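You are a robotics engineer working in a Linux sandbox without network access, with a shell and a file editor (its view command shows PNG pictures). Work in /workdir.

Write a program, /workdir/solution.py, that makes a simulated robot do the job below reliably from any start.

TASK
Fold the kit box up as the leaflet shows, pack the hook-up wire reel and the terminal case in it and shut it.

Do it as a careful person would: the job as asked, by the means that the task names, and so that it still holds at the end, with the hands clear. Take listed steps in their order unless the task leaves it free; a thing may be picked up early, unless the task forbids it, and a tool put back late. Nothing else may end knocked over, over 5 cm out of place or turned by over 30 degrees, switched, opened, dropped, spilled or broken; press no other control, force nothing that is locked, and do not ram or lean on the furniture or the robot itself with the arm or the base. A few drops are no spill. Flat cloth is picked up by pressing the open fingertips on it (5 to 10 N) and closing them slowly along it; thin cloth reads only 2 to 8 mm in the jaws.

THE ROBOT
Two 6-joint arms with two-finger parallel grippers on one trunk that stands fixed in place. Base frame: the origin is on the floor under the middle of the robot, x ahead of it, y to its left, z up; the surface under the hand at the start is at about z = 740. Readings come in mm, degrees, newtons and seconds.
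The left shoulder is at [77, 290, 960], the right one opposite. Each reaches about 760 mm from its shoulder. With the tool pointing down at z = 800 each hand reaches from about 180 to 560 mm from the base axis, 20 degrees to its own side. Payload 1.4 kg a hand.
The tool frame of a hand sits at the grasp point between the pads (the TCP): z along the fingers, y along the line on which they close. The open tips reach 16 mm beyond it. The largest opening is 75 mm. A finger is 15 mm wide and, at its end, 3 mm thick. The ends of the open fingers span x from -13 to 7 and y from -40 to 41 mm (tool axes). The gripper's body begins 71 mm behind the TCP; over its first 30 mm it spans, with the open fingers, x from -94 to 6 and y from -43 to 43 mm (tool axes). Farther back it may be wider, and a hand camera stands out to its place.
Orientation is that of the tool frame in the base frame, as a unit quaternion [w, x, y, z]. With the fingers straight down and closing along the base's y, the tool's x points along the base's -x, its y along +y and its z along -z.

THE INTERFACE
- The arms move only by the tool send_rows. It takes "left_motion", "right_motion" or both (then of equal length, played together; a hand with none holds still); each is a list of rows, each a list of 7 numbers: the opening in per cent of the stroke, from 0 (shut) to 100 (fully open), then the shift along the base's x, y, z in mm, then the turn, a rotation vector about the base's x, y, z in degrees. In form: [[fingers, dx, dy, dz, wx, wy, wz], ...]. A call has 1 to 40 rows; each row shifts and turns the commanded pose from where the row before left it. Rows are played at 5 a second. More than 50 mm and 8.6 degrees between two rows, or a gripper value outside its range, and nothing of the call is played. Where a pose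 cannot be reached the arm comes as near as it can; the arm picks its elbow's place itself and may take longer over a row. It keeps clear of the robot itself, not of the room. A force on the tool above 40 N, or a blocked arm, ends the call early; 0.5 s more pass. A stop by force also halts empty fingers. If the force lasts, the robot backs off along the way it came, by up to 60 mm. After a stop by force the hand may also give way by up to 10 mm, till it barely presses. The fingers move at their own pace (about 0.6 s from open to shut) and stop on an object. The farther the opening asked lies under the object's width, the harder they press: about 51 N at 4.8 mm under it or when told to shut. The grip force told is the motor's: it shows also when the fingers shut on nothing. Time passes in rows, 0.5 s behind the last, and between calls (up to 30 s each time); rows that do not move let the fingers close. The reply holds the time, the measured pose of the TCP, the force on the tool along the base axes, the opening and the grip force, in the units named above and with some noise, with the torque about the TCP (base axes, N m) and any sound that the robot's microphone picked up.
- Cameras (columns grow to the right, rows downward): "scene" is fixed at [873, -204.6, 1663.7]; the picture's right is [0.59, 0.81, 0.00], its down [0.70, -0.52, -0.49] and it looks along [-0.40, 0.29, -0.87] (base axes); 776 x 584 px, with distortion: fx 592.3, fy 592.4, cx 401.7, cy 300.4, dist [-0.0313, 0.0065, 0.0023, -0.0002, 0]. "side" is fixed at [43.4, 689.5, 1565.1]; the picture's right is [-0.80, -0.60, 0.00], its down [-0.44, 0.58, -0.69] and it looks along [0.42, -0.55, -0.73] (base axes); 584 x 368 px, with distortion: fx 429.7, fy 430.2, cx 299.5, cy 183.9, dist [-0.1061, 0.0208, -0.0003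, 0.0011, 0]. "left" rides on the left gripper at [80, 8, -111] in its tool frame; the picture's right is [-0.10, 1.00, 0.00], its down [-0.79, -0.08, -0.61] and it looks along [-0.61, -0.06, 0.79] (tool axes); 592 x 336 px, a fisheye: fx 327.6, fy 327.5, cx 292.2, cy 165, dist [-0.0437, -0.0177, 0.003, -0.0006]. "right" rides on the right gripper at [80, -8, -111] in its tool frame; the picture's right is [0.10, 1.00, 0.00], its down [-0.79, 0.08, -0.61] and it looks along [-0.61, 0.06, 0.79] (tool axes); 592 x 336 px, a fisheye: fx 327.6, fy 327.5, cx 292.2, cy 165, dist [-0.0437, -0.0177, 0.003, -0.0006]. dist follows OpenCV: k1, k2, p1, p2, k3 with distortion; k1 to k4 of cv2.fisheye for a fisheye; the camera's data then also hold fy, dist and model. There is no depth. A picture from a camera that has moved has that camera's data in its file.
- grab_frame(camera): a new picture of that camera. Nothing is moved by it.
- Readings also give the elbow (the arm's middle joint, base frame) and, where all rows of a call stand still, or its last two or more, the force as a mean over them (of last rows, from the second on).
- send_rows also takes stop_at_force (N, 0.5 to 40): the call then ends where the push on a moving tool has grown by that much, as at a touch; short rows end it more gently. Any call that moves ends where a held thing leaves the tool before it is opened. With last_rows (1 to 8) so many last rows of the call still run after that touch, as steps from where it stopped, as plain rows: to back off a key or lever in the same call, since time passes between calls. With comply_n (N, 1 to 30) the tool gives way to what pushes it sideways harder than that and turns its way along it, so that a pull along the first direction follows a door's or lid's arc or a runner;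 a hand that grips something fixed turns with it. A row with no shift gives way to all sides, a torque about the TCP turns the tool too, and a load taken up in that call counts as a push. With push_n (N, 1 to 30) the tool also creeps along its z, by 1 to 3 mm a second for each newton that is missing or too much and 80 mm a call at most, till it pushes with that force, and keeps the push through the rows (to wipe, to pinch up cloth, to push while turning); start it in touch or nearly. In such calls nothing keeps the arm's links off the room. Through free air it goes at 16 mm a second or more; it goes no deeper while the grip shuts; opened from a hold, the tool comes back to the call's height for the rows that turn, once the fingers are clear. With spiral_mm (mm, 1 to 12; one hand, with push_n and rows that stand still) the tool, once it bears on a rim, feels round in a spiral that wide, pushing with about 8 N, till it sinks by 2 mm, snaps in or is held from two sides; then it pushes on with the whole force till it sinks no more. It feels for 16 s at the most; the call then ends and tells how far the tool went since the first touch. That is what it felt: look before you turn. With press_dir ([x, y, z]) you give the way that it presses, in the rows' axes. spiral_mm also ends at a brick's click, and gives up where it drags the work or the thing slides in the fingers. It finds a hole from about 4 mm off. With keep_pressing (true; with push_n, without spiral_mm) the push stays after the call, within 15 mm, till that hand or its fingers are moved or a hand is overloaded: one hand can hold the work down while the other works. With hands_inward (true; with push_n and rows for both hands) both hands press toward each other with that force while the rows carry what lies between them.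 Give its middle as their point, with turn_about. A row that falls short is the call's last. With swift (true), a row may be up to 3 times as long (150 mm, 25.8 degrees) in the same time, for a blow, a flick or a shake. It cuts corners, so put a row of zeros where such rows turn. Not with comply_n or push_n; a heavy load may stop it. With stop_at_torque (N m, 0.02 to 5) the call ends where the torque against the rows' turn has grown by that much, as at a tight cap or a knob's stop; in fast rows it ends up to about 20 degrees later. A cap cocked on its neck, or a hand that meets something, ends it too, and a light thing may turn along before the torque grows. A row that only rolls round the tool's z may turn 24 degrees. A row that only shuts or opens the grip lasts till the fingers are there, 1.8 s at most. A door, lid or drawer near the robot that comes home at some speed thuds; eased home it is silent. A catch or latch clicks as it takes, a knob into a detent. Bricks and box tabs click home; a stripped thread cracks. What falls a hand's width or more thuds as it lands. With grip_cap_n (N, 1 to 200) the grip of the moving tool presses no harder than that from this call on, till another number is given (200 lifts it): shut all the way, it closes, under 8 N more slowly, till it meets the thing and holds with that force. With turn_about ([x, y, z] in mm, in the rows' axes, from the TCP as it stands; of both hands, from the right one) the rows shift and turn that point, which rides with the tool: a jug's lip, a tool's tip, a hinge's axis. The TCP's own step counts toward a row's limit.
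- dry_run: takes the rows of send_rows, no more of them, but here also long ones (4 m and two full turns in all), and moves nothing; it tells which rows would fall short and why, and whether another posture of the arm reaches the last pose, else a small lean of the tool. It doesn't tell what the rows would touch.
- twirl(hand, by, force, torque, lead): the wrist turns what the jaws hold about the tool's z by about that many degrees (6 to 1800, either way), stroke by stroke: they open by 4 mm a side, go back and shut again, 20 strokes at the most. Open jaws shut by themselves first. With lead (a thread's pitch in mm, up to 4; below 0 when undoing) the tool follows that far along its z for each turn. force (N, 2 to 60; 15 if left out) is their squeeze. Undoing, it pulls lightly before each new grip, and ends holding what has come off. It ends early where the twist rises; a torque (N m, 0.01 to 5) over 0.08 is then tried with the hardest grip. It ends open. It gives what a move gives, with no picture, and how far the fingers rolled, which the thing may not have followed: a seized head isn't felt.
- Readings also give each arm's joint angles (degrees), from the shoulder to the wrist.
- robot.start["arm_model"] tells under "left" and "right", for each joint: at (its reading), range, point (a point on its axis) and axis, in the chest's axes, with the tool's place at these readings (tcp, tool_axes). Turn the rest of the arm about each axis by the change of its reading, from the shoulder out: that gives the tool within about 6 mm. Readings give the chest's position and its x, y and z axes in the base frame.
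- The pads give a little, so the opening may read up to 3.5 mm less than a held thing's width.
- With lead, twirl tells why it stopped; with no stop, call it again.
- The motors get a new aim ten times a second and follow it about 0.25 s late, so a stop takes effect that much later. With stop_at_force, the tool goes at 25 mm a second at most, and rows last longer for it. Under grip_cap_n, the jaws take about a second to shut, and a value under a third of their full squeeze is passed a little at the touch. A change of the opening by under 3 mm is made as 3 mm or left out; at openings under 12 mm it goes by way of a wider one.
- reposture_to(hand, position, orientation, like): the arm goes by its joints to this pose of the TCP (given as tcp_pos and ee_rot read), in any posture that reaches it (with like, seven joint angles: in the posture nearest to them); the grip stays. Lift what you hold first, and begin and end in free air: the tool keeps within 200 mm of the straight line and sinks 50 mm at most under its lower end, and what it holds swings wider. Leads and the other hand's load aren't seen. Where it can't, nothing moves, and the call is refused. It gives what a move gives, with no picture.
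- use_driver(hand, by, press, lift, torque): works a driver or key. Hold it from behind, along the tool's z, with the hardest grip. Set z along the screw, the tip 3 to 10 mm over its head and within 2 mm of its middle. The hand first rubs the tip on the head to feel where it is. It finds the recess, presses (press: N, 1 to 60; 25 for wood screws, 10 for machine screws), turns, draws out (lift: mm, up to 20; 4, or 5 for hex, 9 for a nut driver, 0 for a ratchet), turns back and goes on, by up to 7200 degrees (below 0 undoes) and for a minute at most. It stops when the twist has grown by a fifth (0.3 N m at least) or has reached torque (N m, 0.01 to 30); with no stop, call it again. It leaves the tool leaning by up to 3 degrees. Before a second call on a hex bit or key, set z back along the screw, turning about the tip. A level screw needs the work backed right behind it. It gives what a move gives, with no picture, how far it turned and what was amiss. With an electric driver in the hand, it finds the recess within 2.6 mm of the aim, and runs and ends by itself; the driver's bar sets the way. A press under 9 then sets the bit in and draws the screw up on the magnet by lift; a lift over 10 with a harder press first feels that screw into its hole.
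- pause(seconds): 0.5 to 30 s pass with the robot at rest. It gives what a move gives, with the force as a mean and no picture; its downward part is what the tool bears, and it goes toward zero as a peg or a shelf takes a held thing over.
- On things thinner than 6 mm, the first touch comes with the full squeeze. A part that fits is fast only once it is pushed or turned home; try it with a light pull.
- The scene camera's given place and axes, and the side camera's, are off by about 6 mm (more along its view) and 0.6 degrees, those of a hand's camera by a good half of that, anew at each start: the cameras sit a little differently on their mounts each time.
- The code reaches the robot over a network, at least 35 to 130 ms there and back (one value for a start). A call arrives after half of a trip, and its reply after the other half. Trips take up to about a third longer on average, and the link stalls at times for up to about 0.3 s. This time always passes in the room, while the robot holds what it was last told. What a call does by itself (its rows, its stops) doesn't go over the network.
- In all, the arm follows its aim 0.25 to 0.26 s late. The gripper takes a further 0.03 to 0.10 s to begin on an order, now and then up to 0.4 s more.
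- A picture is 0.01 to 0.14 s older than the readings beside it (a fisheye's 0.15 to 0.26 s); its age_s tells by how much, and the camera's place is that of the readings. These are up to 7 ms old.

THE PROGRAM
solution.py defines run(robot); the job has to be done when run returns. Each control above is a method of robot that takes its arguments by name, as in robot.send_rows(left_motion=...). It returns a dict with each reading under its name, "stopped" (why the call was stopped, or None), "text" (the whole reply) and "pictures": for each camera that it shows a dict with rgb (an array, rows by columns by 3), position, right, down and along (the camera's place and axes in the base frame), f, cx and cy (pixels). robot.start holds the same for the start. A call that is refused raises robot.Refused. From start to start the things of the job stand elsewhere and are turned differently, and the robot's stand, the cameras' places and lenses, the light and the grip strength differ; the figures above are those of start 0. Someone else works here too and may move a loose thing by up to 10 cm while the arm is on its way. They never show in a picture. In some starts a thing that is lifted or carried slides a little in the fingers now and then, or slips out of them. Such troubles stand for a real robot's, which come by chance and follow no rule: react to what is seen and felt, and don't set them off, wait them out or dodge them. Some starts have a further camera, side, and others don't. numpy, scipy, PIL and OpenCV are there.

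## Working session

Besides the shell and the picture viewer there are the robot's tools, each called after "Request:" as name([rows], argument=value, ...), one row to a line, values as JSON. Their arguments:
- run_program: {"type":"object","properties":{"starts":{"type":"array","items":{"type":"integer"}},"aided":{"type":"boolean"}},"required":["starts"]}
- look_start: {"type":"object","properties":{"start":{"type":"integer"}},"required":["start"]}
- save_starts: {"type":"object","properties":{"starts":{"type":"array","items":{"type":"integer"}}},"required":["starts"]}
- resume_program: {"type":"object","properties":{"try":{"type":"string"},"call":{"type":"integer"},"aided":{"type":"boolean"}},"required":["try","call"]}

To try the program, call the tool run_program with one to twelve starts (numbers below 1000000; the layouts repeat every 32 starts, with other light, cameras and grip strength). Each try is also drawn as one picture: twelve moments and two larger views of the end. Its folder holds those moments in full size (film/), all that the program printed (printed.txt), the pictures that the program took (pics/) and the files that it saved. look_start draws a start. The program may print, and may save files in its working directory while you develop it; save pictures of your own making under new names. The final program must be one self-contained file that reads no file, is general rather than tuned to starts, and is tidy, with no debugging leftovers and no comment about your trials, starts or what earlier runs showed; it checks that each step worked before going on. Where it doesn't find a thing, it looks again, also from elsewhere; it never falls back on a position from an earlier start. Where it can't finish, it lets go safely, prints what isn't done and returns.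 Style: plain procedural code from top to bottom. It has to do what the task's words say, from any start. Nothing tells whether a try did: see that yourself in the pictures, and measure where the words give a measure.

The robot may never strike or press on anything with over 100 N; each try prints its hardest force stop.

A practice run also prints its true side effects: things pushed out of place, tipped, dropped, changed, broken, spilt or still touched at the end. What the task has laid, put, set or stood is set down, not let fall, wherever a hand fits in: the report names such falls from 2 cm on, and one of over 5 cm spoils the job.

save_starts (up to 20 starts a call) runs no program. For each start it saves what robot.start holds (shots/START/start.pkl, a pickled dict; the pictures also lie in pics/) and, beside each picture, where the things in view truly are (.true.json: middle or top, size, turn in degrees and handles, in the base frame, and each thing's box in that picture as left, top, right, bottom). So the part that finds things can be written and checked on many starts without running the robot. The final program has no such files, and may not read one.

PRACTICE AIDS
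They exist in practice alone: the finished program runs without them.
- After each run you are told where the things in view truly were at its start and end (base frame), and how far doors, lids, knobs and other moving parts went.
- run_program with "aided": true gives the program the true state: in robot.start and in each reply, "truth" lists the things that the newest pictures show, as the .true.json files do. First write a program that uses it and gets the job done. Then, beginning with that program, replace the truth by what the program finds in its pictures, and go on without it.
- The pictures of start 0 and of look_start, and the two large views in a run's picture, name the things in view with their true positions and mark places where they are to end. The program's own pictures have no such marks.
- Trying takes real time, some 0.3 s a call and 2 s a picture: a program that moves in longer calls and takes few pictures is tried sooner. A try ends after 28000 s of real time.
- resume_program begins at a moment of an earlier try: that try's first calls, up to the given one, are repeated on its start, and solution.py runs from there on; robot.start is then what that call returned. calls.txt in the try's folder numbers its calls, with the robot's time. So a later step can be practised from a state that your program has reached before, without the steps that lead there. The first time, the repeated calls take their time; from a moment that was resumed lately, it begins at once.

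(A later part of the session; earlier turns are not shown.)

```bash
cd /workdir; ls runs/076_start1001/pics | grep png | tr '\n' ' '; cat mont.py | head -20; sed -n 18,45p runs/076_start1001/calls.txt | tr '\n' ';'
```

```text
000_left.png 000_right.png 000_scene.png 000_side.png 002_left.png 003_right.png 005_left.png 006_right.png 007_left.png 009_right.png 011_left.png 014_left.png 016_left.png 019_left.png 021_right.png 024_right.png 026_right.png 029_right.png 032_left.png 033_right.png 036_left.png 037_right.png 040_left.png 041_right.png 049_left.png 050_right.png 053_left.png 054_right.png 056_left.png 057_right.png 060_left.png 061_right.png """python3 mont.py rundir x0 y0 w h scale cols name... : montage of a run's pictures by file stem"""
import sys,cv2,numpy as np
run=sys.argv[1]; x0,y0,w,h=map(int,sys.argv[2:6]); s=float(sys.argv[6]); cols=int(sys.argv[7])
ims=[]
for n in sys.argv[8:]:
    im=cv2.imread(f'/workdir/runs/{run}/pics/{n}.png'); im=cv2.copyMakeBorder(im,0,600,0,600,cv2.BORDER_CONSTANT)
    im=cv2.resize(im[y0:y0+h,x0:x0+w],None,fx=s,fy=s,interpolation=cv2.INTER_CUBIC); cv2.putText(im,n,(4,16),0,.5,(0,255,255),1); ims.append(im)
while len(ims)%cols: ims.append(ims[0]*0)
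cv2.imwrite('/workdir/v.png',np.vstack([np.hstack(ims[i:i+cols]) for i in range(0,len(ims),cols)]))
18 24.8 s grab_frame;19 28.0 s send_rows;20 28.1 s grab_frame;21 31.8 s send_rows;22 31.9 s grab_frame;23 34.2 s send_rows;24 34.3 s grab_frame;25 37.1 s send_rows;26 38.1 s send_rows;27 38.2 s grab_frame;28 38.3 s grab_frame;29 40.3 s send_rows;30 40.4 s grab_frame;31 40.5 s grab_frame;32 57.5 s send_rows;33 57.6 s grab_frame;34 57.8 s grab_frame;35 59.0 s send_rows;36 60.2 s send_rows;37 62.0 s send_rows;38 63.2 s send_rows;39 65.2 s send_rows;40 68.1 s send_rows;41 68.2 s grab_frame;42 68.3 s grab_frame;43 70.7 s send_rows;44 70.8 s grab_frame;45 70.9 s grab_frame;
```

```bash
cd /workdir && cat task.py
```

```text
from core import *
# ---------------------------------------------------------------- common moves

def part(side, name):
    return f"{NAME[side]} {name}"


def lean(out=0, back=0, roll=0):
    """Tool axes for the left hand: its top leans out to its own side and back toward the robot,
    and its body is rolled toward the other hand."""
    return rx(-out) @ ry(-back) @ rz(-roll) @ DOWN


def corner_drop(R, width=0):
    """How far the lowest corner of the fingertips lies under their middle."""
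    return 5.5 * abs(R[2, 0]) + (width / 2 + 3) * abs(R[2, 1])


def park(h):
    return way(vec(280, 300, 930), DOWN, 75, side=h, frame=ROOM)


def raised(h, mm):
    """The waypoint straight above a hand, free of load."""
    p, R, width, _ = here(h)
    return p + [0, 0, mm], R, width, np.zeros(6)


def lift_off(h):
    move({h: [raised(h, 0), raised(h, 90)]})
    resync(h)


def check_pinch(h):
    check(1 < width_of(h) < 5, f"the {NAME[h]} hand has no hold of the card")


def withdraw():
    """Sets down what the hands hold, lets go, and takes them up and clear."""
    paths = {}
    for h in NAME:
        (p, R), width, idle = true_pose(h, read_joints(h)), S.arm[h].width, np.zeros(6)
        holds = width_of(h) > width + 1
        p, free = p - [0, 0, S.aloft * holds], 75 if width_of(h) > 6 else 24 if holds else width
        out = p + np.maximum(-45 * R[:, 2], [min(10, 360 - p[0]), -45, 14])
        paths[h] = [(p, R, width, idle)] + [(at, R, free, idle) for at in (p, out, vec(*out[:2], max(out[2], 900)))]
    S.aloft = 0
    for stage in zip(*paths.values()):
        with suppress(Setback):
            move({h: [goal] for h, goal in zip(NAME, stage)}, speed=12, rest=2)
    for h in NAME:
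        resync(h)
    move({h: [park(h)] for h in NAME}, spin=8, grip_cap_n=200)


def bench(x, rightmost=-75):
    """The box's place at a distance x: as near the middle as the clutter on the table leaves room for box and hands."""
    ys = np.arange(rightmost, 31, 5)
    u, v = S.clutter[:, 0] - x, S.clutter[:, 1] - ys[:, None]
    in_the_way = (u < 300) & (v > -290) & (v < np.interp(u, [140, 160, 250, 270], [180, 140, 140, 100]))
    return vec(x, ys[np.argmin(in_the_way.sum(1) + abs(ys + 15) / 10)], 0)


# ---------------------------------------------------------------- looking round

LOOKOUTS = ((280, 300, 930), (260, 130, 980)), ((370, 400, 950), (400, 130, 980))


def look_round(spots):
    """Pictures of the table from both hands."""
    cams = []
    for spot in spots:
        move({h: [way(vec(*spot), DOWN, 75, side=h, frame=ROOM)] for h in NAME}, speed=35, spin=8, rest=1)
        cams += [picture(h) for h in NAME]
    return cams


def view_box(unsure=None):
    """Looks at the whole box with both hands; unsure names creases, and the angles that they may have."""
    frame = vec(*np.clip(S.x[BOX][:2], (385, -50), (450, 30)), TABLE), np.eye(3)
    R = lean(out=10, back=25 + 0.15 * np.clip(S.x[BOX][0] - frame[0][0], -120, 80))
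    move({h: [way(vec(-95, 115, 175), R, 75, side=h, frame=frame)] for h in NAME}, spin=8, rest=1)
    doubt_box(6, 3)
    for h in NAME:
        resync(h)
    first = RIGHT if unsure and ("right" in unsure[0][0]) != ("wing" in unsure[0][0]) else LEFT
    look(first, WIDE, unsure, least=0.25)
    look(-first, WIDE)


def seek_box():
    """Searches the whole table for the box."""
    for spots in LOOKOUTS:
        finds = [search(cam, box_marks(), vec(420, 0, 0), (180, 270, 60), (18, 18, 7.5)) for cam in look_round(spots)]
        pose, score = max(finds, key=lambda found: found[1])
        if score > 0.4:
            S.x[BOX] = pose
            doubt_box(30, 10)
            return
    raise GiveUp("the box isn't to be seen")


def find_blank():
    seek_box()
    look(LEFT, WIDE)
    look(RIGHT, WIDE)


def survey():
    """Sees the blank from several sides with each hand, to learn where the hands really are."""
    frame = vec(*np.clip(S.x[BOX][:2], (380, -25), (410, 0)), TABLE), np.eye(3)
    for h in NAME:
        move({-h: [park(-h)], h: [way(vec(0, 0, 150), lean(back=10), 75, side=h, frame=frame)]}, speed=35, rest=1)
        find_fingertips(look(h, WIDE))
        for p, R in (((-30, 40, 90), lean(20, 0, 80)), ((20, 0, 70), lean(8, 25, -20)), ((-40, 0, 70), lean(25, 10, 30))):
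            move({h: [way(vec(*p), R, 75, side=h, frame=frame)]}, speed=35, spin=8, rest=1)
            find_fingertips(look(h))
    move({h: [park(h)] for h in NAME}, speed=35)


# ---------------------------------------------------------------- the reel and the case

REEL, CASE = "hook-up wire reel", "terminal case"


def ring(radius):
    around = np.arange(0, 360, 20)
    return np.c_[radius * cos(around), radius * sin(around), np.full(len(around), 18)]


def frame_of(u, v):
    points = grid((-u, u, u / 2), (-v, v, v / 3), (18, 18, 1))
    return points[(abs(points[:, 0]) > u - 1) | (abs(points[:, 1]) > v - 1)]


MARKS = {REEL: [(ring(22.5), "white", 1), (ring(29.5), "white", -1), (ring(22.5), "red", -2)],
         CASE: [(frame_of(13.5, 22.5), "white", 0.5), (frame_of(18, 27), "red", 0.5), (frame_of(18, 27), "white", -0.3)]}
THICKNESS = {REEL: 52, CASE: 40}


def seek_item(name, cams, middle, span):
    """Where an item lies (x, y, turn), or None."""
    finds = [search(cam, MARKS[name], vec(*middle[:2], 0), (*span, 90 * (name == CASE)), (4, 4, 12)) for cam in cams]
    pose, score = max(finds, key=lambda found: found[1])
    return vec(*pose[:2], (pose[2] + 90) % 180 - 90) if score > 0.5 else None


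def find_items(names=(REEL, CASE)):
    """Looks round for items, and gives the pictures."""
    cams = []
    for spots in LOOKOUTS:
        cams += look_round(spots)
        S.item.update({name: seek_item(name, cams, (390, 0), (180, 520)) for name in names})
        if all(S.item[name] is not None for name in names):
            return cams
    raise GiveUp(f"the {' or the '.join(names)} isn't to be seen")


def map_table():
    """Finds the items, and notes the other spots of the table that no picture shows as free."""
    spots = grid((450, 760, 10), (-380, 220, 10), (TABLE, TABLE, 1))
    free = np.max([seen_at(cam, cam["table"] + cam["card"], spots[None])[0] for cam in find_items()], 0) > 0.4
    for pose in S.item.values():
        free |= np.linalg.norm(spots[:, :2] - pose[:2], axis=1) < 60
    S.clutter = spots[~free]
    note(f"{S.item} clutter {len(S.clutter)} bench {bench(345)} {bench(448)}")


def over_item(h, pose, width, height, down=0):
    """A waypoint with the jaws across an item's short side."""
    frame = vec(*pose[:2], TABLE), rz(pose[2])
    return way(vec(0, 0, 5.5 + height), lean(out=12, roll=90), width, (0, 0, -down), side=h, frame=frame)


def handy(h, pose, free, near=None):
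    """An item's pose with a turn that suits the wrist: any if the turn is free, else its own or the opposite one."""
    bearing = np.arctan2(h * pose[1] - 290, pose[0] - 77) / RAD
    near = h * (bearing + 73) if near is None else near
    return vec(*pose[:2], h * max(0, bearing + 35) if free else (pose[2] - near + 90) % 180 + near - 90)


def pick(h, name):
    """Goes down on an item step by step, following it if it moves; takes it and lifts it a little."""
    pose, S.item[name] = S.item[name], None
    move({-h: [park(-h)], h: [over_item(h, handy(h, pose, True), 75, 120)]}, speed=35, spin=8, rest=1)
    heights = [120, 65, 30, 0]
    for _ in range(8):
        seen = seek_item(name, [picture(h)], pose, (120, 120))
        check(seen is not None, f"the {name} isn't where it was")
        if np.linalg.norm((seen - pose)[:2]) < 0.15 * heights[0] + 2:
            heights.pop(0)
        pose = handy(h, seen, name == REEL, pose[2] if heights[0] < 65 else None)
        note(f"{name} {pose} {heights}")
        move({h: [over_item(h, pose, 75, heights[0])]}, speed=25 if heights[0] else 8, spin=8, rest=1)
        if not heights[0]:
            break
    move({h: [over_item(h, pose, THICKNESS[name] - 12, heights[0])]}, rest=4)
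    check_held(h, name)
    move({h: [over_item(h, pose, THICKNESS[name] - 12, 15)]}, speed=10, carrying=True)


def check_held(h, name):
    check(abs(width_of(h) - THICKNESS[name] + 2) < 5, f"the {name} isn't in the hand")


def put(h, name, pose, floor, height):
    """Carries the held item at a height to a pose, and sets it down."""
    grip, S.aloft = THICKNESS[name] - 12, height - floor
    move({h: [raised(h, height - 15), over_item(h, pose, grip, height)]}, spin=8, carrying=True)
    check_held(h, name)
    S.aloft = 0
    move({h: [over_item(h, pose, grip, floor + 10)]}, speed=12, carrying=True)
    move({h: [over_item(h, pose, grip, floor), over_item(h, pose, grip, floor, 2)]}, speed=4, rest=1, carrying=True)
    move({h: [over_item(h, pose, THICKNESS[name] + 16, floor, 1)]}, rest=2)
    move({h: [over_item(h, pose, THICKNESS[name] + 16, 40), over_item(h, pose, 75, 110)]}, speed=18, rest=1)
    S.item[name] = seek_item(name, [picture(h)], pose, (60, 60))
    check(S.item[name] is not None, f"the {name} isn't where it was put")


def hand_for(name):
    """The hand on an item's side of the box; looks for the item if its place isn't known."""
    if S.item[name] is None:
        find_items([name])
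    return LEFT if S.item[name][1] > S.x[BOX][1] else RIGHT


def clear_item(name):
    """Moves an item out of the way of the blank and the hands."""
    h = hand_for(name)
    aside = max(h * bench(345)[1], h * bench(448)[1], h * S.x[BOX][1] - 15) + 235
    if h * S.item[name][1] < aside - 10 or S.item[name][0] > 345:
        pick(h, name)
        put(h, name, handy(h, vec(300, h * (aside + 15)), True), 0, 30)
        move({h: [park(h)]}, speed=35, spin=8)


def in_box(name):
    """An item's place in the box's frame."""
    return rz(-S.x[BOX][2])[:2, :2] @ (S.item[name] - S.x[BOX])[:2]


def inside(name):
    """Whether an item lies in the box, clear of where the wings and the flap come down."""
    return np.all(abs(in_box(name) - [5, 0]) < [28, 41])


def pack(name, other):
    """Sets an item down in the half of the box that is free."""
    h = hand_for(name)
    half = -np.sign(in_box(other)[1]) if inside(other) else h
    pick(h, name)
    origin, B = box_frame()
    put(h, name, vec(*(origin + B @ vec(2, half * (38 if name == REEL else 36), 0))[:2], S.x[BOX][2]), 3, 64)
    note(f"packed {in_box(name)}")
    check(inside(name) and np.linalg.norm(in_box(name) - in_box(other)) > 50, f"the {name} doesn't lie in its place")


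# ---------------------------------------------------------------- the tray

FRONT_END, BACK_END = -1, 1


def centre_blank():
    """Slides the blank under two fingertips to where both hands reach all of it."""
    def finger(h, spot, height, force=(0, 0, 0)):
        away = spot - S.arm[h].points[0]
        R = turn(unit([away[1], -away[0], 0]) * np.interp(np.linalg.norm(away[:2]), [300, 500], [8, 26])) @ DOWN
        return way(spot + [0, 0, height + corner_drop(R)], R, 0, force, frame=ROOM)

    for _ in range(16):
        (origin, B), off = box_frame(), bench(345) - S.x[BOX]
        if np.linalg.norm(off[:2]) < 7 and abs(off[2]) < 4:
            return
        grips = {h: vec(np.clip(385 - origin[0], -35, 30), 85 * h, 3) for h in NAME}
        spots = {h: origin + B @ g for h, g in grips.items()}
        off *= min(1, 35 / max(np.linalg.norm([*off[:2], 0] + (rz(off[2]) - np.eye(3)) @ B @ g) for g in grips.values()))
        shifts = {h: [*off[:2], 0] + (rz(off[2]) - np.eye(3)) @ B @ g for h, g in grips.items()}
        ends = {h: spots[h] + shifts[h] * (1.25 + 8 / (np.linalg.norm(shifts[h]) + 2)) for h in NAME}
        pull = {h: 3.5 * shifts[h] / (np.linalg.norm(shifts[h]) + 2) - [0, 0, 6] for h in NAME}
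        move({h: [finger(h, spots[h], 60), finger(h, spots[h], 10)] for h in NAME})
        move({h: [finger(h, spots[h], 0), finger(h, spots[h], 0, pull[h]), finger(h, ends[h], 0, pull[h]),
                  finger(h, ends[h], 0)] for h in NAME}, speed=6)
        move({h: [finger(h, ends[h], 90)] for h in NAME}, rest=1)
        S.x[BOX] += off
        doubt_box(8, 3)
        look(LEFT, WIDE)
        look(RIGHT)
    raise Setback("the blank doesn't slide into reach")


def shift_tray(h, to):
    """Takes the tray by a side that stands, and sets it down at a place."""
    out = 90 - fold(part(h, "side"))
    u, back = (-25, 18) if fold("back wall") > 30 else (0, 10)

    def jaws(width, height=0):
        return way(vec(u, 81.5 + (20 + height) * sin(out), 20 + height), lean(out=out, back=back), width, side=h)

    move({-h: [park(-h)], h: [jaws(26, 100)]}, spin=8)
    move({h: [jaws(26, 50)]}, rest=1)
    look(h)
    move({h: [jaws(26)]}, speed=10)
    move({h: [jaws(0)]}, rest=4)
    check_pinch(h)
    lifted = jaws(0, 3)
    S.x[BOX] = to
    move({h: [lifted, jaws(0, 3), jaws(0)]}, speed=8, rest=1, carrying=True)
    move({h: [jaws(26), jaws(26), jaws(26, 10), jaws(26, 100)]}, rest=1)
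    doubt_box(3, 2)
    look(h, WIDE)
    check(np.all(abs(S.x[BOX] - to) < [15, 15, 7]), "the tray isn't in its place")


def bring_box(x, rightmost=-75):
    """Brings the box to its place at a distance x, unless it is there."""
    to, standing = bench(x, rightmost), [h for h in (RIGHT, LEFT) if fold(part(h, "side")) > 75]
    if np.any(abs(S.x[BOX] - to) > [20, 25, 10]):
        if standing:
            shift_tray(standing[0], to)
        else:
            centre_blank()


def press_base(h, force, spot=(3, 16)):
    """Holds the base down with the shut fingertips."""
    R = lean(out=28, back=np.interp(S.x[BOX][0], [345, 440], [9.5, 13]))
    spot = vec(*spot, 3 + corner_drop(R))
    move({h: [way(spot + [0, 0, 80], R, 0, side=h), way(spot + [0, 0, 10], R, 0, side=h)]})
    move({h: [way(spot, R, 0, side=h), way(spot, R, 0, (0, 0, -force), side=h)]}, speed=5)


def set_after(angle):
    """The angle that a crease springs back to from a fold this far."""
    return 0.55 * (angle - 10)


def on_side(angle, r):
    """A point on the left side's outer face, and the directions along it and across it."""
    radial, normal = vec(0, cos(angle), sin(angle)), vec(0, -sin(angle), cos(angle))
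    return vec(0, 81.5, 1.5) + r * radial - 1.5 * normal, radial, normal


def prise_side(h, press):
    """Lifts a flat side by the friction of one pad on its edge, till its crease takes a set."""
    R, start = lean(out=8), max(0, fold(part(h, "side")))
    low = on_side(start, 48)[0][2]

    def pad(angle, push=0, lift=0, gap=0, height=0):
        point, radial, normal = on_side(angle, 48)
        return way(point + [0, gap, height - low], R, 55, lift * normal - push * radial, 1, side=h)

    move({h: [pad(start, gap=7, height=60), pad(start, gap=7, height=14)]}, rest=1)
    look(h)
    move({h: [pad(start, gap=7, height=4), pad(start, 0, -5, gap=7)]}, speed=4, ramp=2.5, rest=1)
    low -= np.clip(lag(h)[2], -4, 2)
    move({h: [pad(start, 0, -2, gap=7), pad(start, 2, -2), pad(start, 4.5, -2)]}, speed=3, ramp=1.5, rest=2)
    note(f"in {low:.1f}", h)
    move({h: [pad(start, 4.5, -8), pad(start, press, -6), pad(start, press)]}, ramp=2.5, rest=1)
< truncated lines 360-696 >
...the reaction."""
    p, R, width, _ = here(-h)
    loads = [-np.r_[load[:3], load[3:] + np.cross((at - p) / 1000, load[:3])] for at, _, _, load in path]
    move({h: path, -h: [(p, R, width, load) for load in loads]}, **options)


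def view_lid(unsure=None):
    for name in BACK:
        expect(name, fold(name), 4)
    view_box(unsure)


def raise_back():
    """The left hand holds the tray by a side; the right one reaches under the lid, swings it up and keeps hold of a wing."""
    h, start = RIGHT, fold("back wall")

    def holder(width, height=0, down=0, out=2):
        return way(vec(-28, 81.5 + 24 * sin(out), 24 + height), lean(out=out, back=20), width, (0, 0, -down), side=-h)

    def hook(wall, push, off=0, height=0):
        slope = wall + 3 * push
        R = rz(np.interp(slope, [0, 45, 90], [30, 20, 0])) @ lean(out=np.interp(slope, [0, 45, 90], [120, 85, 45]), roll=90)
        p, *rest = on_lid(h, "left lid wing", vec(200, 117, -1.5), R, wall, 3 * push, 2 * push, 45,
                          push * vec(-sin(slope), 0, cos(slope)), off=off - 18, finger=1)
        return (p + [0, 0, height], *rest)

    move({h: [park(h)], -h: [holder(26, 100)]}, spin=8)
    move({-h: [holder(26, 45)]}, rest=1)
    look(-h)
    move({-h: [holder(26)]}, speed=10)
    move({-h: [holder(0)]}, rest=4)
    check_pinch(-h)
    lifted, flat = holder(0, 15), start < 12
    S.x[BOX], S.aloft = bench(375, -55), 45 if flat else 12
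    move({-h: [lifted, holder(0, S.aloft + 3)]}, speed=10, rest=1, carrying=True)
    probe("lifted")
    if flat:
        move({h: [hook(0, 0, off=40, height=110), hook(0, 0, off=40, height=40)]}, spin=8)
        move({h: [hook(0, 0, off=35, height=18), hook(0, 0, off=10, height=26), hook(0, 0, height=36)]}, speed=10, rest=1)
        probe("under")
        move({h: [hook(5, 1.5, height=26), hook(14, 2.6)], -h: [holder(0, 26), holder(0)]}, speed=6)
    else:
        move({-h: [holder(0)], h: [hook(start - 5, 0, off=45, height=60)]}, speed=10, spin=8)
        move({h: [hook(start - 5, 0, off=45), hook(start - 5, 0)]}, speed=10)
    S.aloft = 0
    move({-h: [holder(0, down=10)]}, rest=1)
    move({h: [hook(wall, 2) for wall in (31, 38, 45, 56, 63, 70, 76, 81, 86) if wall > start]}, speed=12, rest=1)
    probe("up")
    move({h: [on_wing(h, 89, 2, 0, 10, finger=1, force=(-2, 0, 0)), on_wing(h, 90, 2, 0, 0, force=(-1, 0, -2))]}, speed=4, rest=4)
    probe("pinched")
    check_pinch(h)
    move({-h: [holder(0, down=10, out=7)]}, spin=3, rest=1)
    probe("spread")
    above = way(vec(-50, 130, 150), lean(out=15, back=15), 50, side=-h)
    move({-h: [holder(0), holder(26), holder(26), holder(26, 10), above]}, rest=1)
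    expect("back wall", 88, 3)
    expect("lid", 2, 3)
    doubt_box(3, 2)
    look(-h, WIDE)


def crease_lid():
    """Raises the back wall and bends the lid forward by both wings, so that it will stand upright."""
    if fold("back wall") < 12:
        for h in NAME:
            fold_ear(h, BACK_END)
    S.unsure = BACK, ((0, 0), (15, 0), (30, 0), (45, 0), (45, 22), (45, 45))
    if fold("lid") < 35:
        raise_back()
        move({LEFT: [way(vec(40, 190, 190), lean(out=38, roll=90), 50)]}, spin=8)
        pinch(LEFT, lambda width, off: on_wing(LEFT, 88, 2, 0, width, off=off))
        stages = (80, 15), (70, 35), (64, 55), (58, 76)
        move({h: [on_wing(h, wall, lid, 0, 0, force=(0.3, 0, -3.5), tilt=0.1) for wall, lid in stages] for h in NAME},
             speed=10, spin=5, rest=1)
        probe("creased")
        S.robot.pause(seconds=6)
        move({h: [on_wing(h, wall, lid, 0, 0) for wall, lid in ((50, 60), (45, 45))] for h in NAME}, speed=10, spin=5, rest=1)
        let_go(LEFT, RIGHT)
        probe("let go")
        for name in BACK:
            expect(name, 44, 4)
        view_box()
    check(fold("back wall") > 33 and fold("lid") > 33, "the lid doesn't stand up")


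def hold_flap(h, from_side):
    """Pinches the lid's flap and draws the box to its place; gives the waypoints of that hold."""
    spot, out, start = ((245, 45), 78, 55) if from_side else ((250, 12), 40, 75)

    def jaws(wall, lid, flap, width=0, **load):
        return on_lid(h, "lid flap", vec(*spot, 0), lean(out=out, roll=90), wall, lid, flap, width, **load)

    rest = [fold(name) for name in ("back wall", "lid", "lid flap")]
    pinch(h, lambda width, off: jaws(*rest, width, off=off), start)
    S.x[BOX] = bench(375, -55)
    move({h: [jaws(WALL, LID, rest[2])]}, speed=6, spin=3, rest=1)
    return jaws


def twist_wing(h, start):
    """Pinches a wing and twists it over as far as the fingers allow."""
    pinch(h, lambda width, off: on_wing(h, WALL, LID, start, width, off=off))
    braced(h, [on_wing(h, WALL, LID, a, 0, bend=0.16) for a in np.linspace(start, 126, 10)[1:]], rest=1)
    probe("twisted")
    S.robot.pause(seconds=6)
    braced(h, [on_wing(h, WALL, LID, a, 0) for a in (111, 93, 75)])
    let_go(h)


def squeeze_wing(h, depth):
    """Sweeps a wing into the jaws and squeezes it toward the lid, so far that it will spring back to a right angle."""
    move({h: [over_edge(h, 135, 27, 16), over_edge(h, 102, 27, 16)]}, spin=8, rest=1)
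    probe("regrip")
    braced(h, [over_edge(h, v, 27, spare, (back, -push, 0))
               for v, spare, push, back in ((88, 16, 0.5, 0), (78, 16, 2, 0), (68, 12, 3, 0.5), (54, 4, 3, 1))], speed=5, rest=1)
    probe("swept")
    braced(h, [over_edge(h, 50, 20, 1.5, (0, -1, 0)), over_edge(h, 48, depth, 1.5)], speed=3, rest=4, grip_cap_n=15)
    probe(f"squeezed {S.reply[NAME[h] + '_gripper_force']}")
    check(width_of(h) < 21, "the wing hasn't gone into the jaws")


def unclamp(h):
    """Lets the wing spring back with the fingertip on its face, where it can't catch the wing's edge."""
    move({h: [over_edge(h, v, depth, 2) for v, depth in ((54, 14), (60, 17), (68, 22), (78, 24), (92, 24))]}, speed=4)
    move({h: [over_edge(h, 135, 24, 10)]}, rest=1, grip_cap_n=200)
    resync(h)


def bend_wing(h):
    """Folds a wing in with one hand while the other holds the lid by its flap."""
    name = part(h, "lid wing")
    hold_flap(-h, from_side=fold("lid flap") < 20)
    if fold(name) < 65:
        twist_wing(h, fold(name))
    squeeze_wing(h, 11.5)
    S.robot.pause(seconds=3 + 3 * S.again)
    unclamp(h)
    let_go(-h)
    probe("let go")
    view_lid(([name], (75, 95)))


def fold_wing(h):
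    name = part(h, "lid wing")
    S.unsure = [name], range(0, 110, 15)
    if fold(name) < 81:
        bend_wing(h)
    check(fold(name) > 81, f"the {name} doesn't stay in")


def fold_flap():
    """Leans the lid back and twists its flap forward; on the way back the box is set where it is to be packed and shut."""
    h = LEFT
    S.unsure = ["lid flap"], (0, 22, 45, 68)

    def swing(to, walls, angles, torque):
        start, paths = S.x[BOX].copy(), {h: [], -h: []}
        for t in np.linspace(0, 1, 8)[1:]:
            S.x[BOX], wall = start + (to - start) * t, np.interp(t, [0, 1], walls)
            prop = 12 * torque * vec(sin(wall + LID), 0, -cos(wall + LID))
            paths[h].append(jaws(wall, LID, np.interp(t, [0, 1], angles), bend=torque, force=prop))
            paths[-h].append(over_edge(-h, 48, 15, 1.5, -prop, wall))
        move(paths, spin=5, rest=1)

    if fold("lid flap") < 55:
        jaws = hold_flap(h, from_side=False)
        squeeze_wing(-h, 15)
        swing(vec(320, -40, -3), (WALL, 8), (fold("lid flap"), 116), 0.22)
        probe("twisted")
        S.robot.pause(seconds=6)
        swing(bench(408, -25), (8, WALL), (116, 68), 0)
        probe("back")
        unclamp(-h)
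        let_go(h)
        probe("let go")
        move({h: [jaws(WALL, LID, 20, 30, off=110)]}, spin=8)
        expect("lid flap", 66, 6)
        view_lid()
    check(fold("lid flap") > 52, "the lid's flap doesn't stay bent")


def lid_point(wall, lid, flap, along, down=0):
    """A point on the outer face of the lid or, with down, of its flap; and the direction into that face."""
    slopes = np.cumsum([wall, lid, flap])
    slope = slopes[2] if down else slopes[1]
    normal = vec(-sin(slope), 0, cos(slope))
    return vec(66.6 + cos(slopes) @ [48, along, down], 0, 1.5 + sin(slopes) @ [48, along, down]) - 1.5 * normal, normal


def bracket(wall, lid, forward=0, down=0, along=46, gap=0, aside=0):
    """The open right hand with one finger behind the back wall and the other on the lid."""
    on_top, normal = lid_point(wall, lid, 0, along)
    rear, front = vec(72.1 + 42 * cos(wall), 20, 44 * sin(wall) - 2), on_top - 4.5 * normal + [0, 1, 0]
    y = unit(rear - front)
    z = unit([0, y[2], -y[1]])
    push, press = forward * vec(-1, -0.15, 0), down * normal
    return way((rear + front) / 2 + [gap, aside, 0], np.c_[np.cross(y, z), y, z], min(75, np.linalg.norm(rear - front)),
               push + press, torque=np.cross((rear - front) / 2000, push - press), side=RIGHT)


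def lower_lid():
    """Stands the back wall up and lowers the lid half way, while the left hand keeps the box from sliding."""
    wall, lid = fold("back wall"), fold("lid")

    def backstop(push=0, gap=0, height=0):
        return way(vec(-70.5 - gap, -10, 30 + height), ry(-43) @ lean(out=15, roll=90), 0, (push, 0, 0))

    move({LEFT: [backstop(gap=16, height=70), backstop(gap=12)],
          RIGHT: [way(vec(60, 170, 130), lean(out=50), 60, side=RIGHT), bracket(wall, lid, along=37, gap=20, aside=110)]}, spin=8)
    move({LEFT: [backstop()], RIGHT: [bracket(wall, lid, along=37, gap=14)]}, speed=15, rest=1)
    for stages in ([(wall, lid, 0, 0, 37), (58, lid, 1.3, 0, 37), (72, lid, 2, 0, 40)],
                   [(82, lid, 2.6, 0, 44), (88, lid + 2, 3, 0, 46)], [(87, 56, 2, 0.9, 54)], [(85, 66, 0.5, 1.2, 56)]):
        move({RIGHT: [bracket(*stage) for stage in stages], LEFT: [backstop(stage[2] + 0.4 * stage[3]) for stage in stages]},
             speed=6, rest=1)
        probe(str(stages[-1]))
    check(lag(RIGHT)[2] < 11, "the wings don't go into the box")
    move({LEFT: [backstop(), backstop(gap=8)], RIGHT: [bracket(85, 66, 0, 1.2, 56)] * 2}, speed=4, rest=1)
    move({LEFT: [backstop(gap=18, height=25), way(vec(-105, 4, 75), ry(-15) @ lean(out=40, roll=90), 0)]}, spin=8, rest=1)
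    expect("back wall", 87, 3)
    expect("lid", 66, 6)
    expect("lid flap", fold("lid flap"), 2)
    doubt_box(3, 3)
    look(LEFT, WIDE)
    look(RIGHT)


def tuck_flap():
    """Presses the flap in behind the front wall and the lid down on it."""
    wall, lid, flap = fold("back wall"), fold("lid"), fold("lid flap")
    R, high = ry(-35) @ lean(out=30, roll=90), 157 - wall

    def press(flap, lid, force=0, gap=0):
        point, normal = lid_point(wall, lid, flap, 123, 25)
        down = np.interp(flap, [65, 95], [25, 12])
        return way(point - (3.5 + gap) * normal + [0, 8, 0], R, 0, force * vec(cos(down), -0.15, -sin(down)))

    move({LEFT: [press(flap, lid, gap=25), press(flap, lid, gap=8)]}, speed=10, spin=8, rest=1)
    for stages in ([(flap, lid, 0), (flap + 10, lid, 2)], [(90, high, 3.8)], [(104, high, 5.3)], [(104, high + 7, 5.3)]):
        backing = [bracket(85, angle, 0.8 * force, 1.2 + 0.3 * max(0, angle - high)) for _, angle, force in stages]
        move({LEFT: [press(*stage) for stage in stages], RIGHT: backing}, speed=4, rest=1)
        probe(str(stages[-1]))
    move({LEFT: [press(100, high + 7), press(100, high + 7, gap=25)], RIGHT: [bracket(87, 80, 0, 5)] * 2}, speed=6, rest=1)
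    probe("off")
    move({RIGHT: [bracket(89, 88, 0, 6)]}, speed=3, spin=2, rest=2)
    probe("pressed")
    S.robot.pause(seconds=6)
    move({RIGHT: [bracket(89, 90), bracket(89, 80, gap=10)]}, rest=2)
    lift_off(RIGHT)
    for name in ("back wall", "lid", "lid flap", "left lid wing", "right lid wing", "left back ear", "right back ear"):
        expect(name, 90, 3)


def is_shut():
    return abs(fold("back wall") + fold("lid") - 180) < 8


def shut_lid():
    """Shuts the lid with its wings and its flap inside; after a setback, wings that have opened are bent again first."""
    S.unsure = BACK + ["lid flap"], ((45, 46, 68), (50, 58, 68), (70, 50, 68), (85, 70, 80), (90, 90, 90))
    if is_shut():
        return
    view_lid()
    for h in NAME:
        if S.again and fold(part(h, "lid wing")) < 89:
            bend_wing(h)
    bring_box(408, -25)
    lower_lid()
    tuck_flap()
    view_box(S.unsure)
    check(is_shut(), "the lid doesn't stay shut")


def finish():
    move({h: [park(h)] for h in NAME}, spin=8)
    probe("end")


# ---------------------------------------------------------------- the job

# what a step is for, how often it may be tried, the step and its arguments
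JOB = [
    ("find the blank", 3, find_blank),
    ("measure the arms against the blank", 3, survey),
    ("find the reel and the case", 2, map_table),
    ("set the reel aside", 4, clear_item, REEL),
    ("set the case aside", 4, clear_item, CASE),
    ("slide the blank into reach", 3, centre_blank),
    ("fold up the left side", 4, fold_side, LEFT),
    ("fold up the right side", 4, fold_side, RIGHT),
    ("fold in the right back ear", 3, fold_ear, RIGHT, BACK_END),
    ("fold in the left back ear", 3, fold_ear, LEFT, BACK_END),
    ("fold in the right front ear", 3, fold_ear, RIGHT, FRONT_END),
    ("fold in the left front ear", 3, fold_ear, LEFT, FRONT_END),
    ("start the front wall's fold", 3, tip_tray),
    ("roll the front wall over the ears and lock it", 4, lock_front),
    ("raise the back wall and the lid", 3, crease_lid),
    ("fold in the lid's left wing", 3, fold_wing, LEFT),
    ("fold in the lid's right wing", 3, fold_wing, RIGHT),
    ("fold in the lid's flap", 3, fold_flap),
    ("pack the reel", 4, pack, REEL, CASE),
    ("pack the case", 4, pack, CASE, REEL),
    ("shut the lid", 3, shut_lid),
    ("take the hands clear", 1, finish),
]


def attempt(what, tries, step, *args):
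    """Carries out a step; after a setback it lets go, looks afresh and tries again."""
    S.unsure = None
    for S.again in range(tries):
        try:
            if S.again:
                withdraw()
                S.P[FOLD, FOLD] += np.diag((S.x[FOLD] > 5) * (1 if S.clicks else 4) ** 2)
                if S.again > 1:
                    seek_box()
                view_box(S.unsure)
            return step(*args)
        except Setback as trouble:
            print(f"Setback in trying to {what}: {trouble}.")
            setback(trouble)
    raise GiveUp("a step went wrong too often")


def run(robot):
    set_up(robot)
    for done, step in enumerate(JOB):
        try:
            attempt(*step)
        except (GiveUp, robot.Refused) as trouble:
            with suppress(Setback, robot.Refused):
                withdraw()
            print(f"Stopped: {trouble}. Not done: {'; '.join(what for what, *_ in JOB[done:])}.")
            return
    print("The box is folded, packed and shut.")


# dev hooks
def setback(trouble):
    pass


def probe(tag):
    pass


def note(*a):
    pass
```

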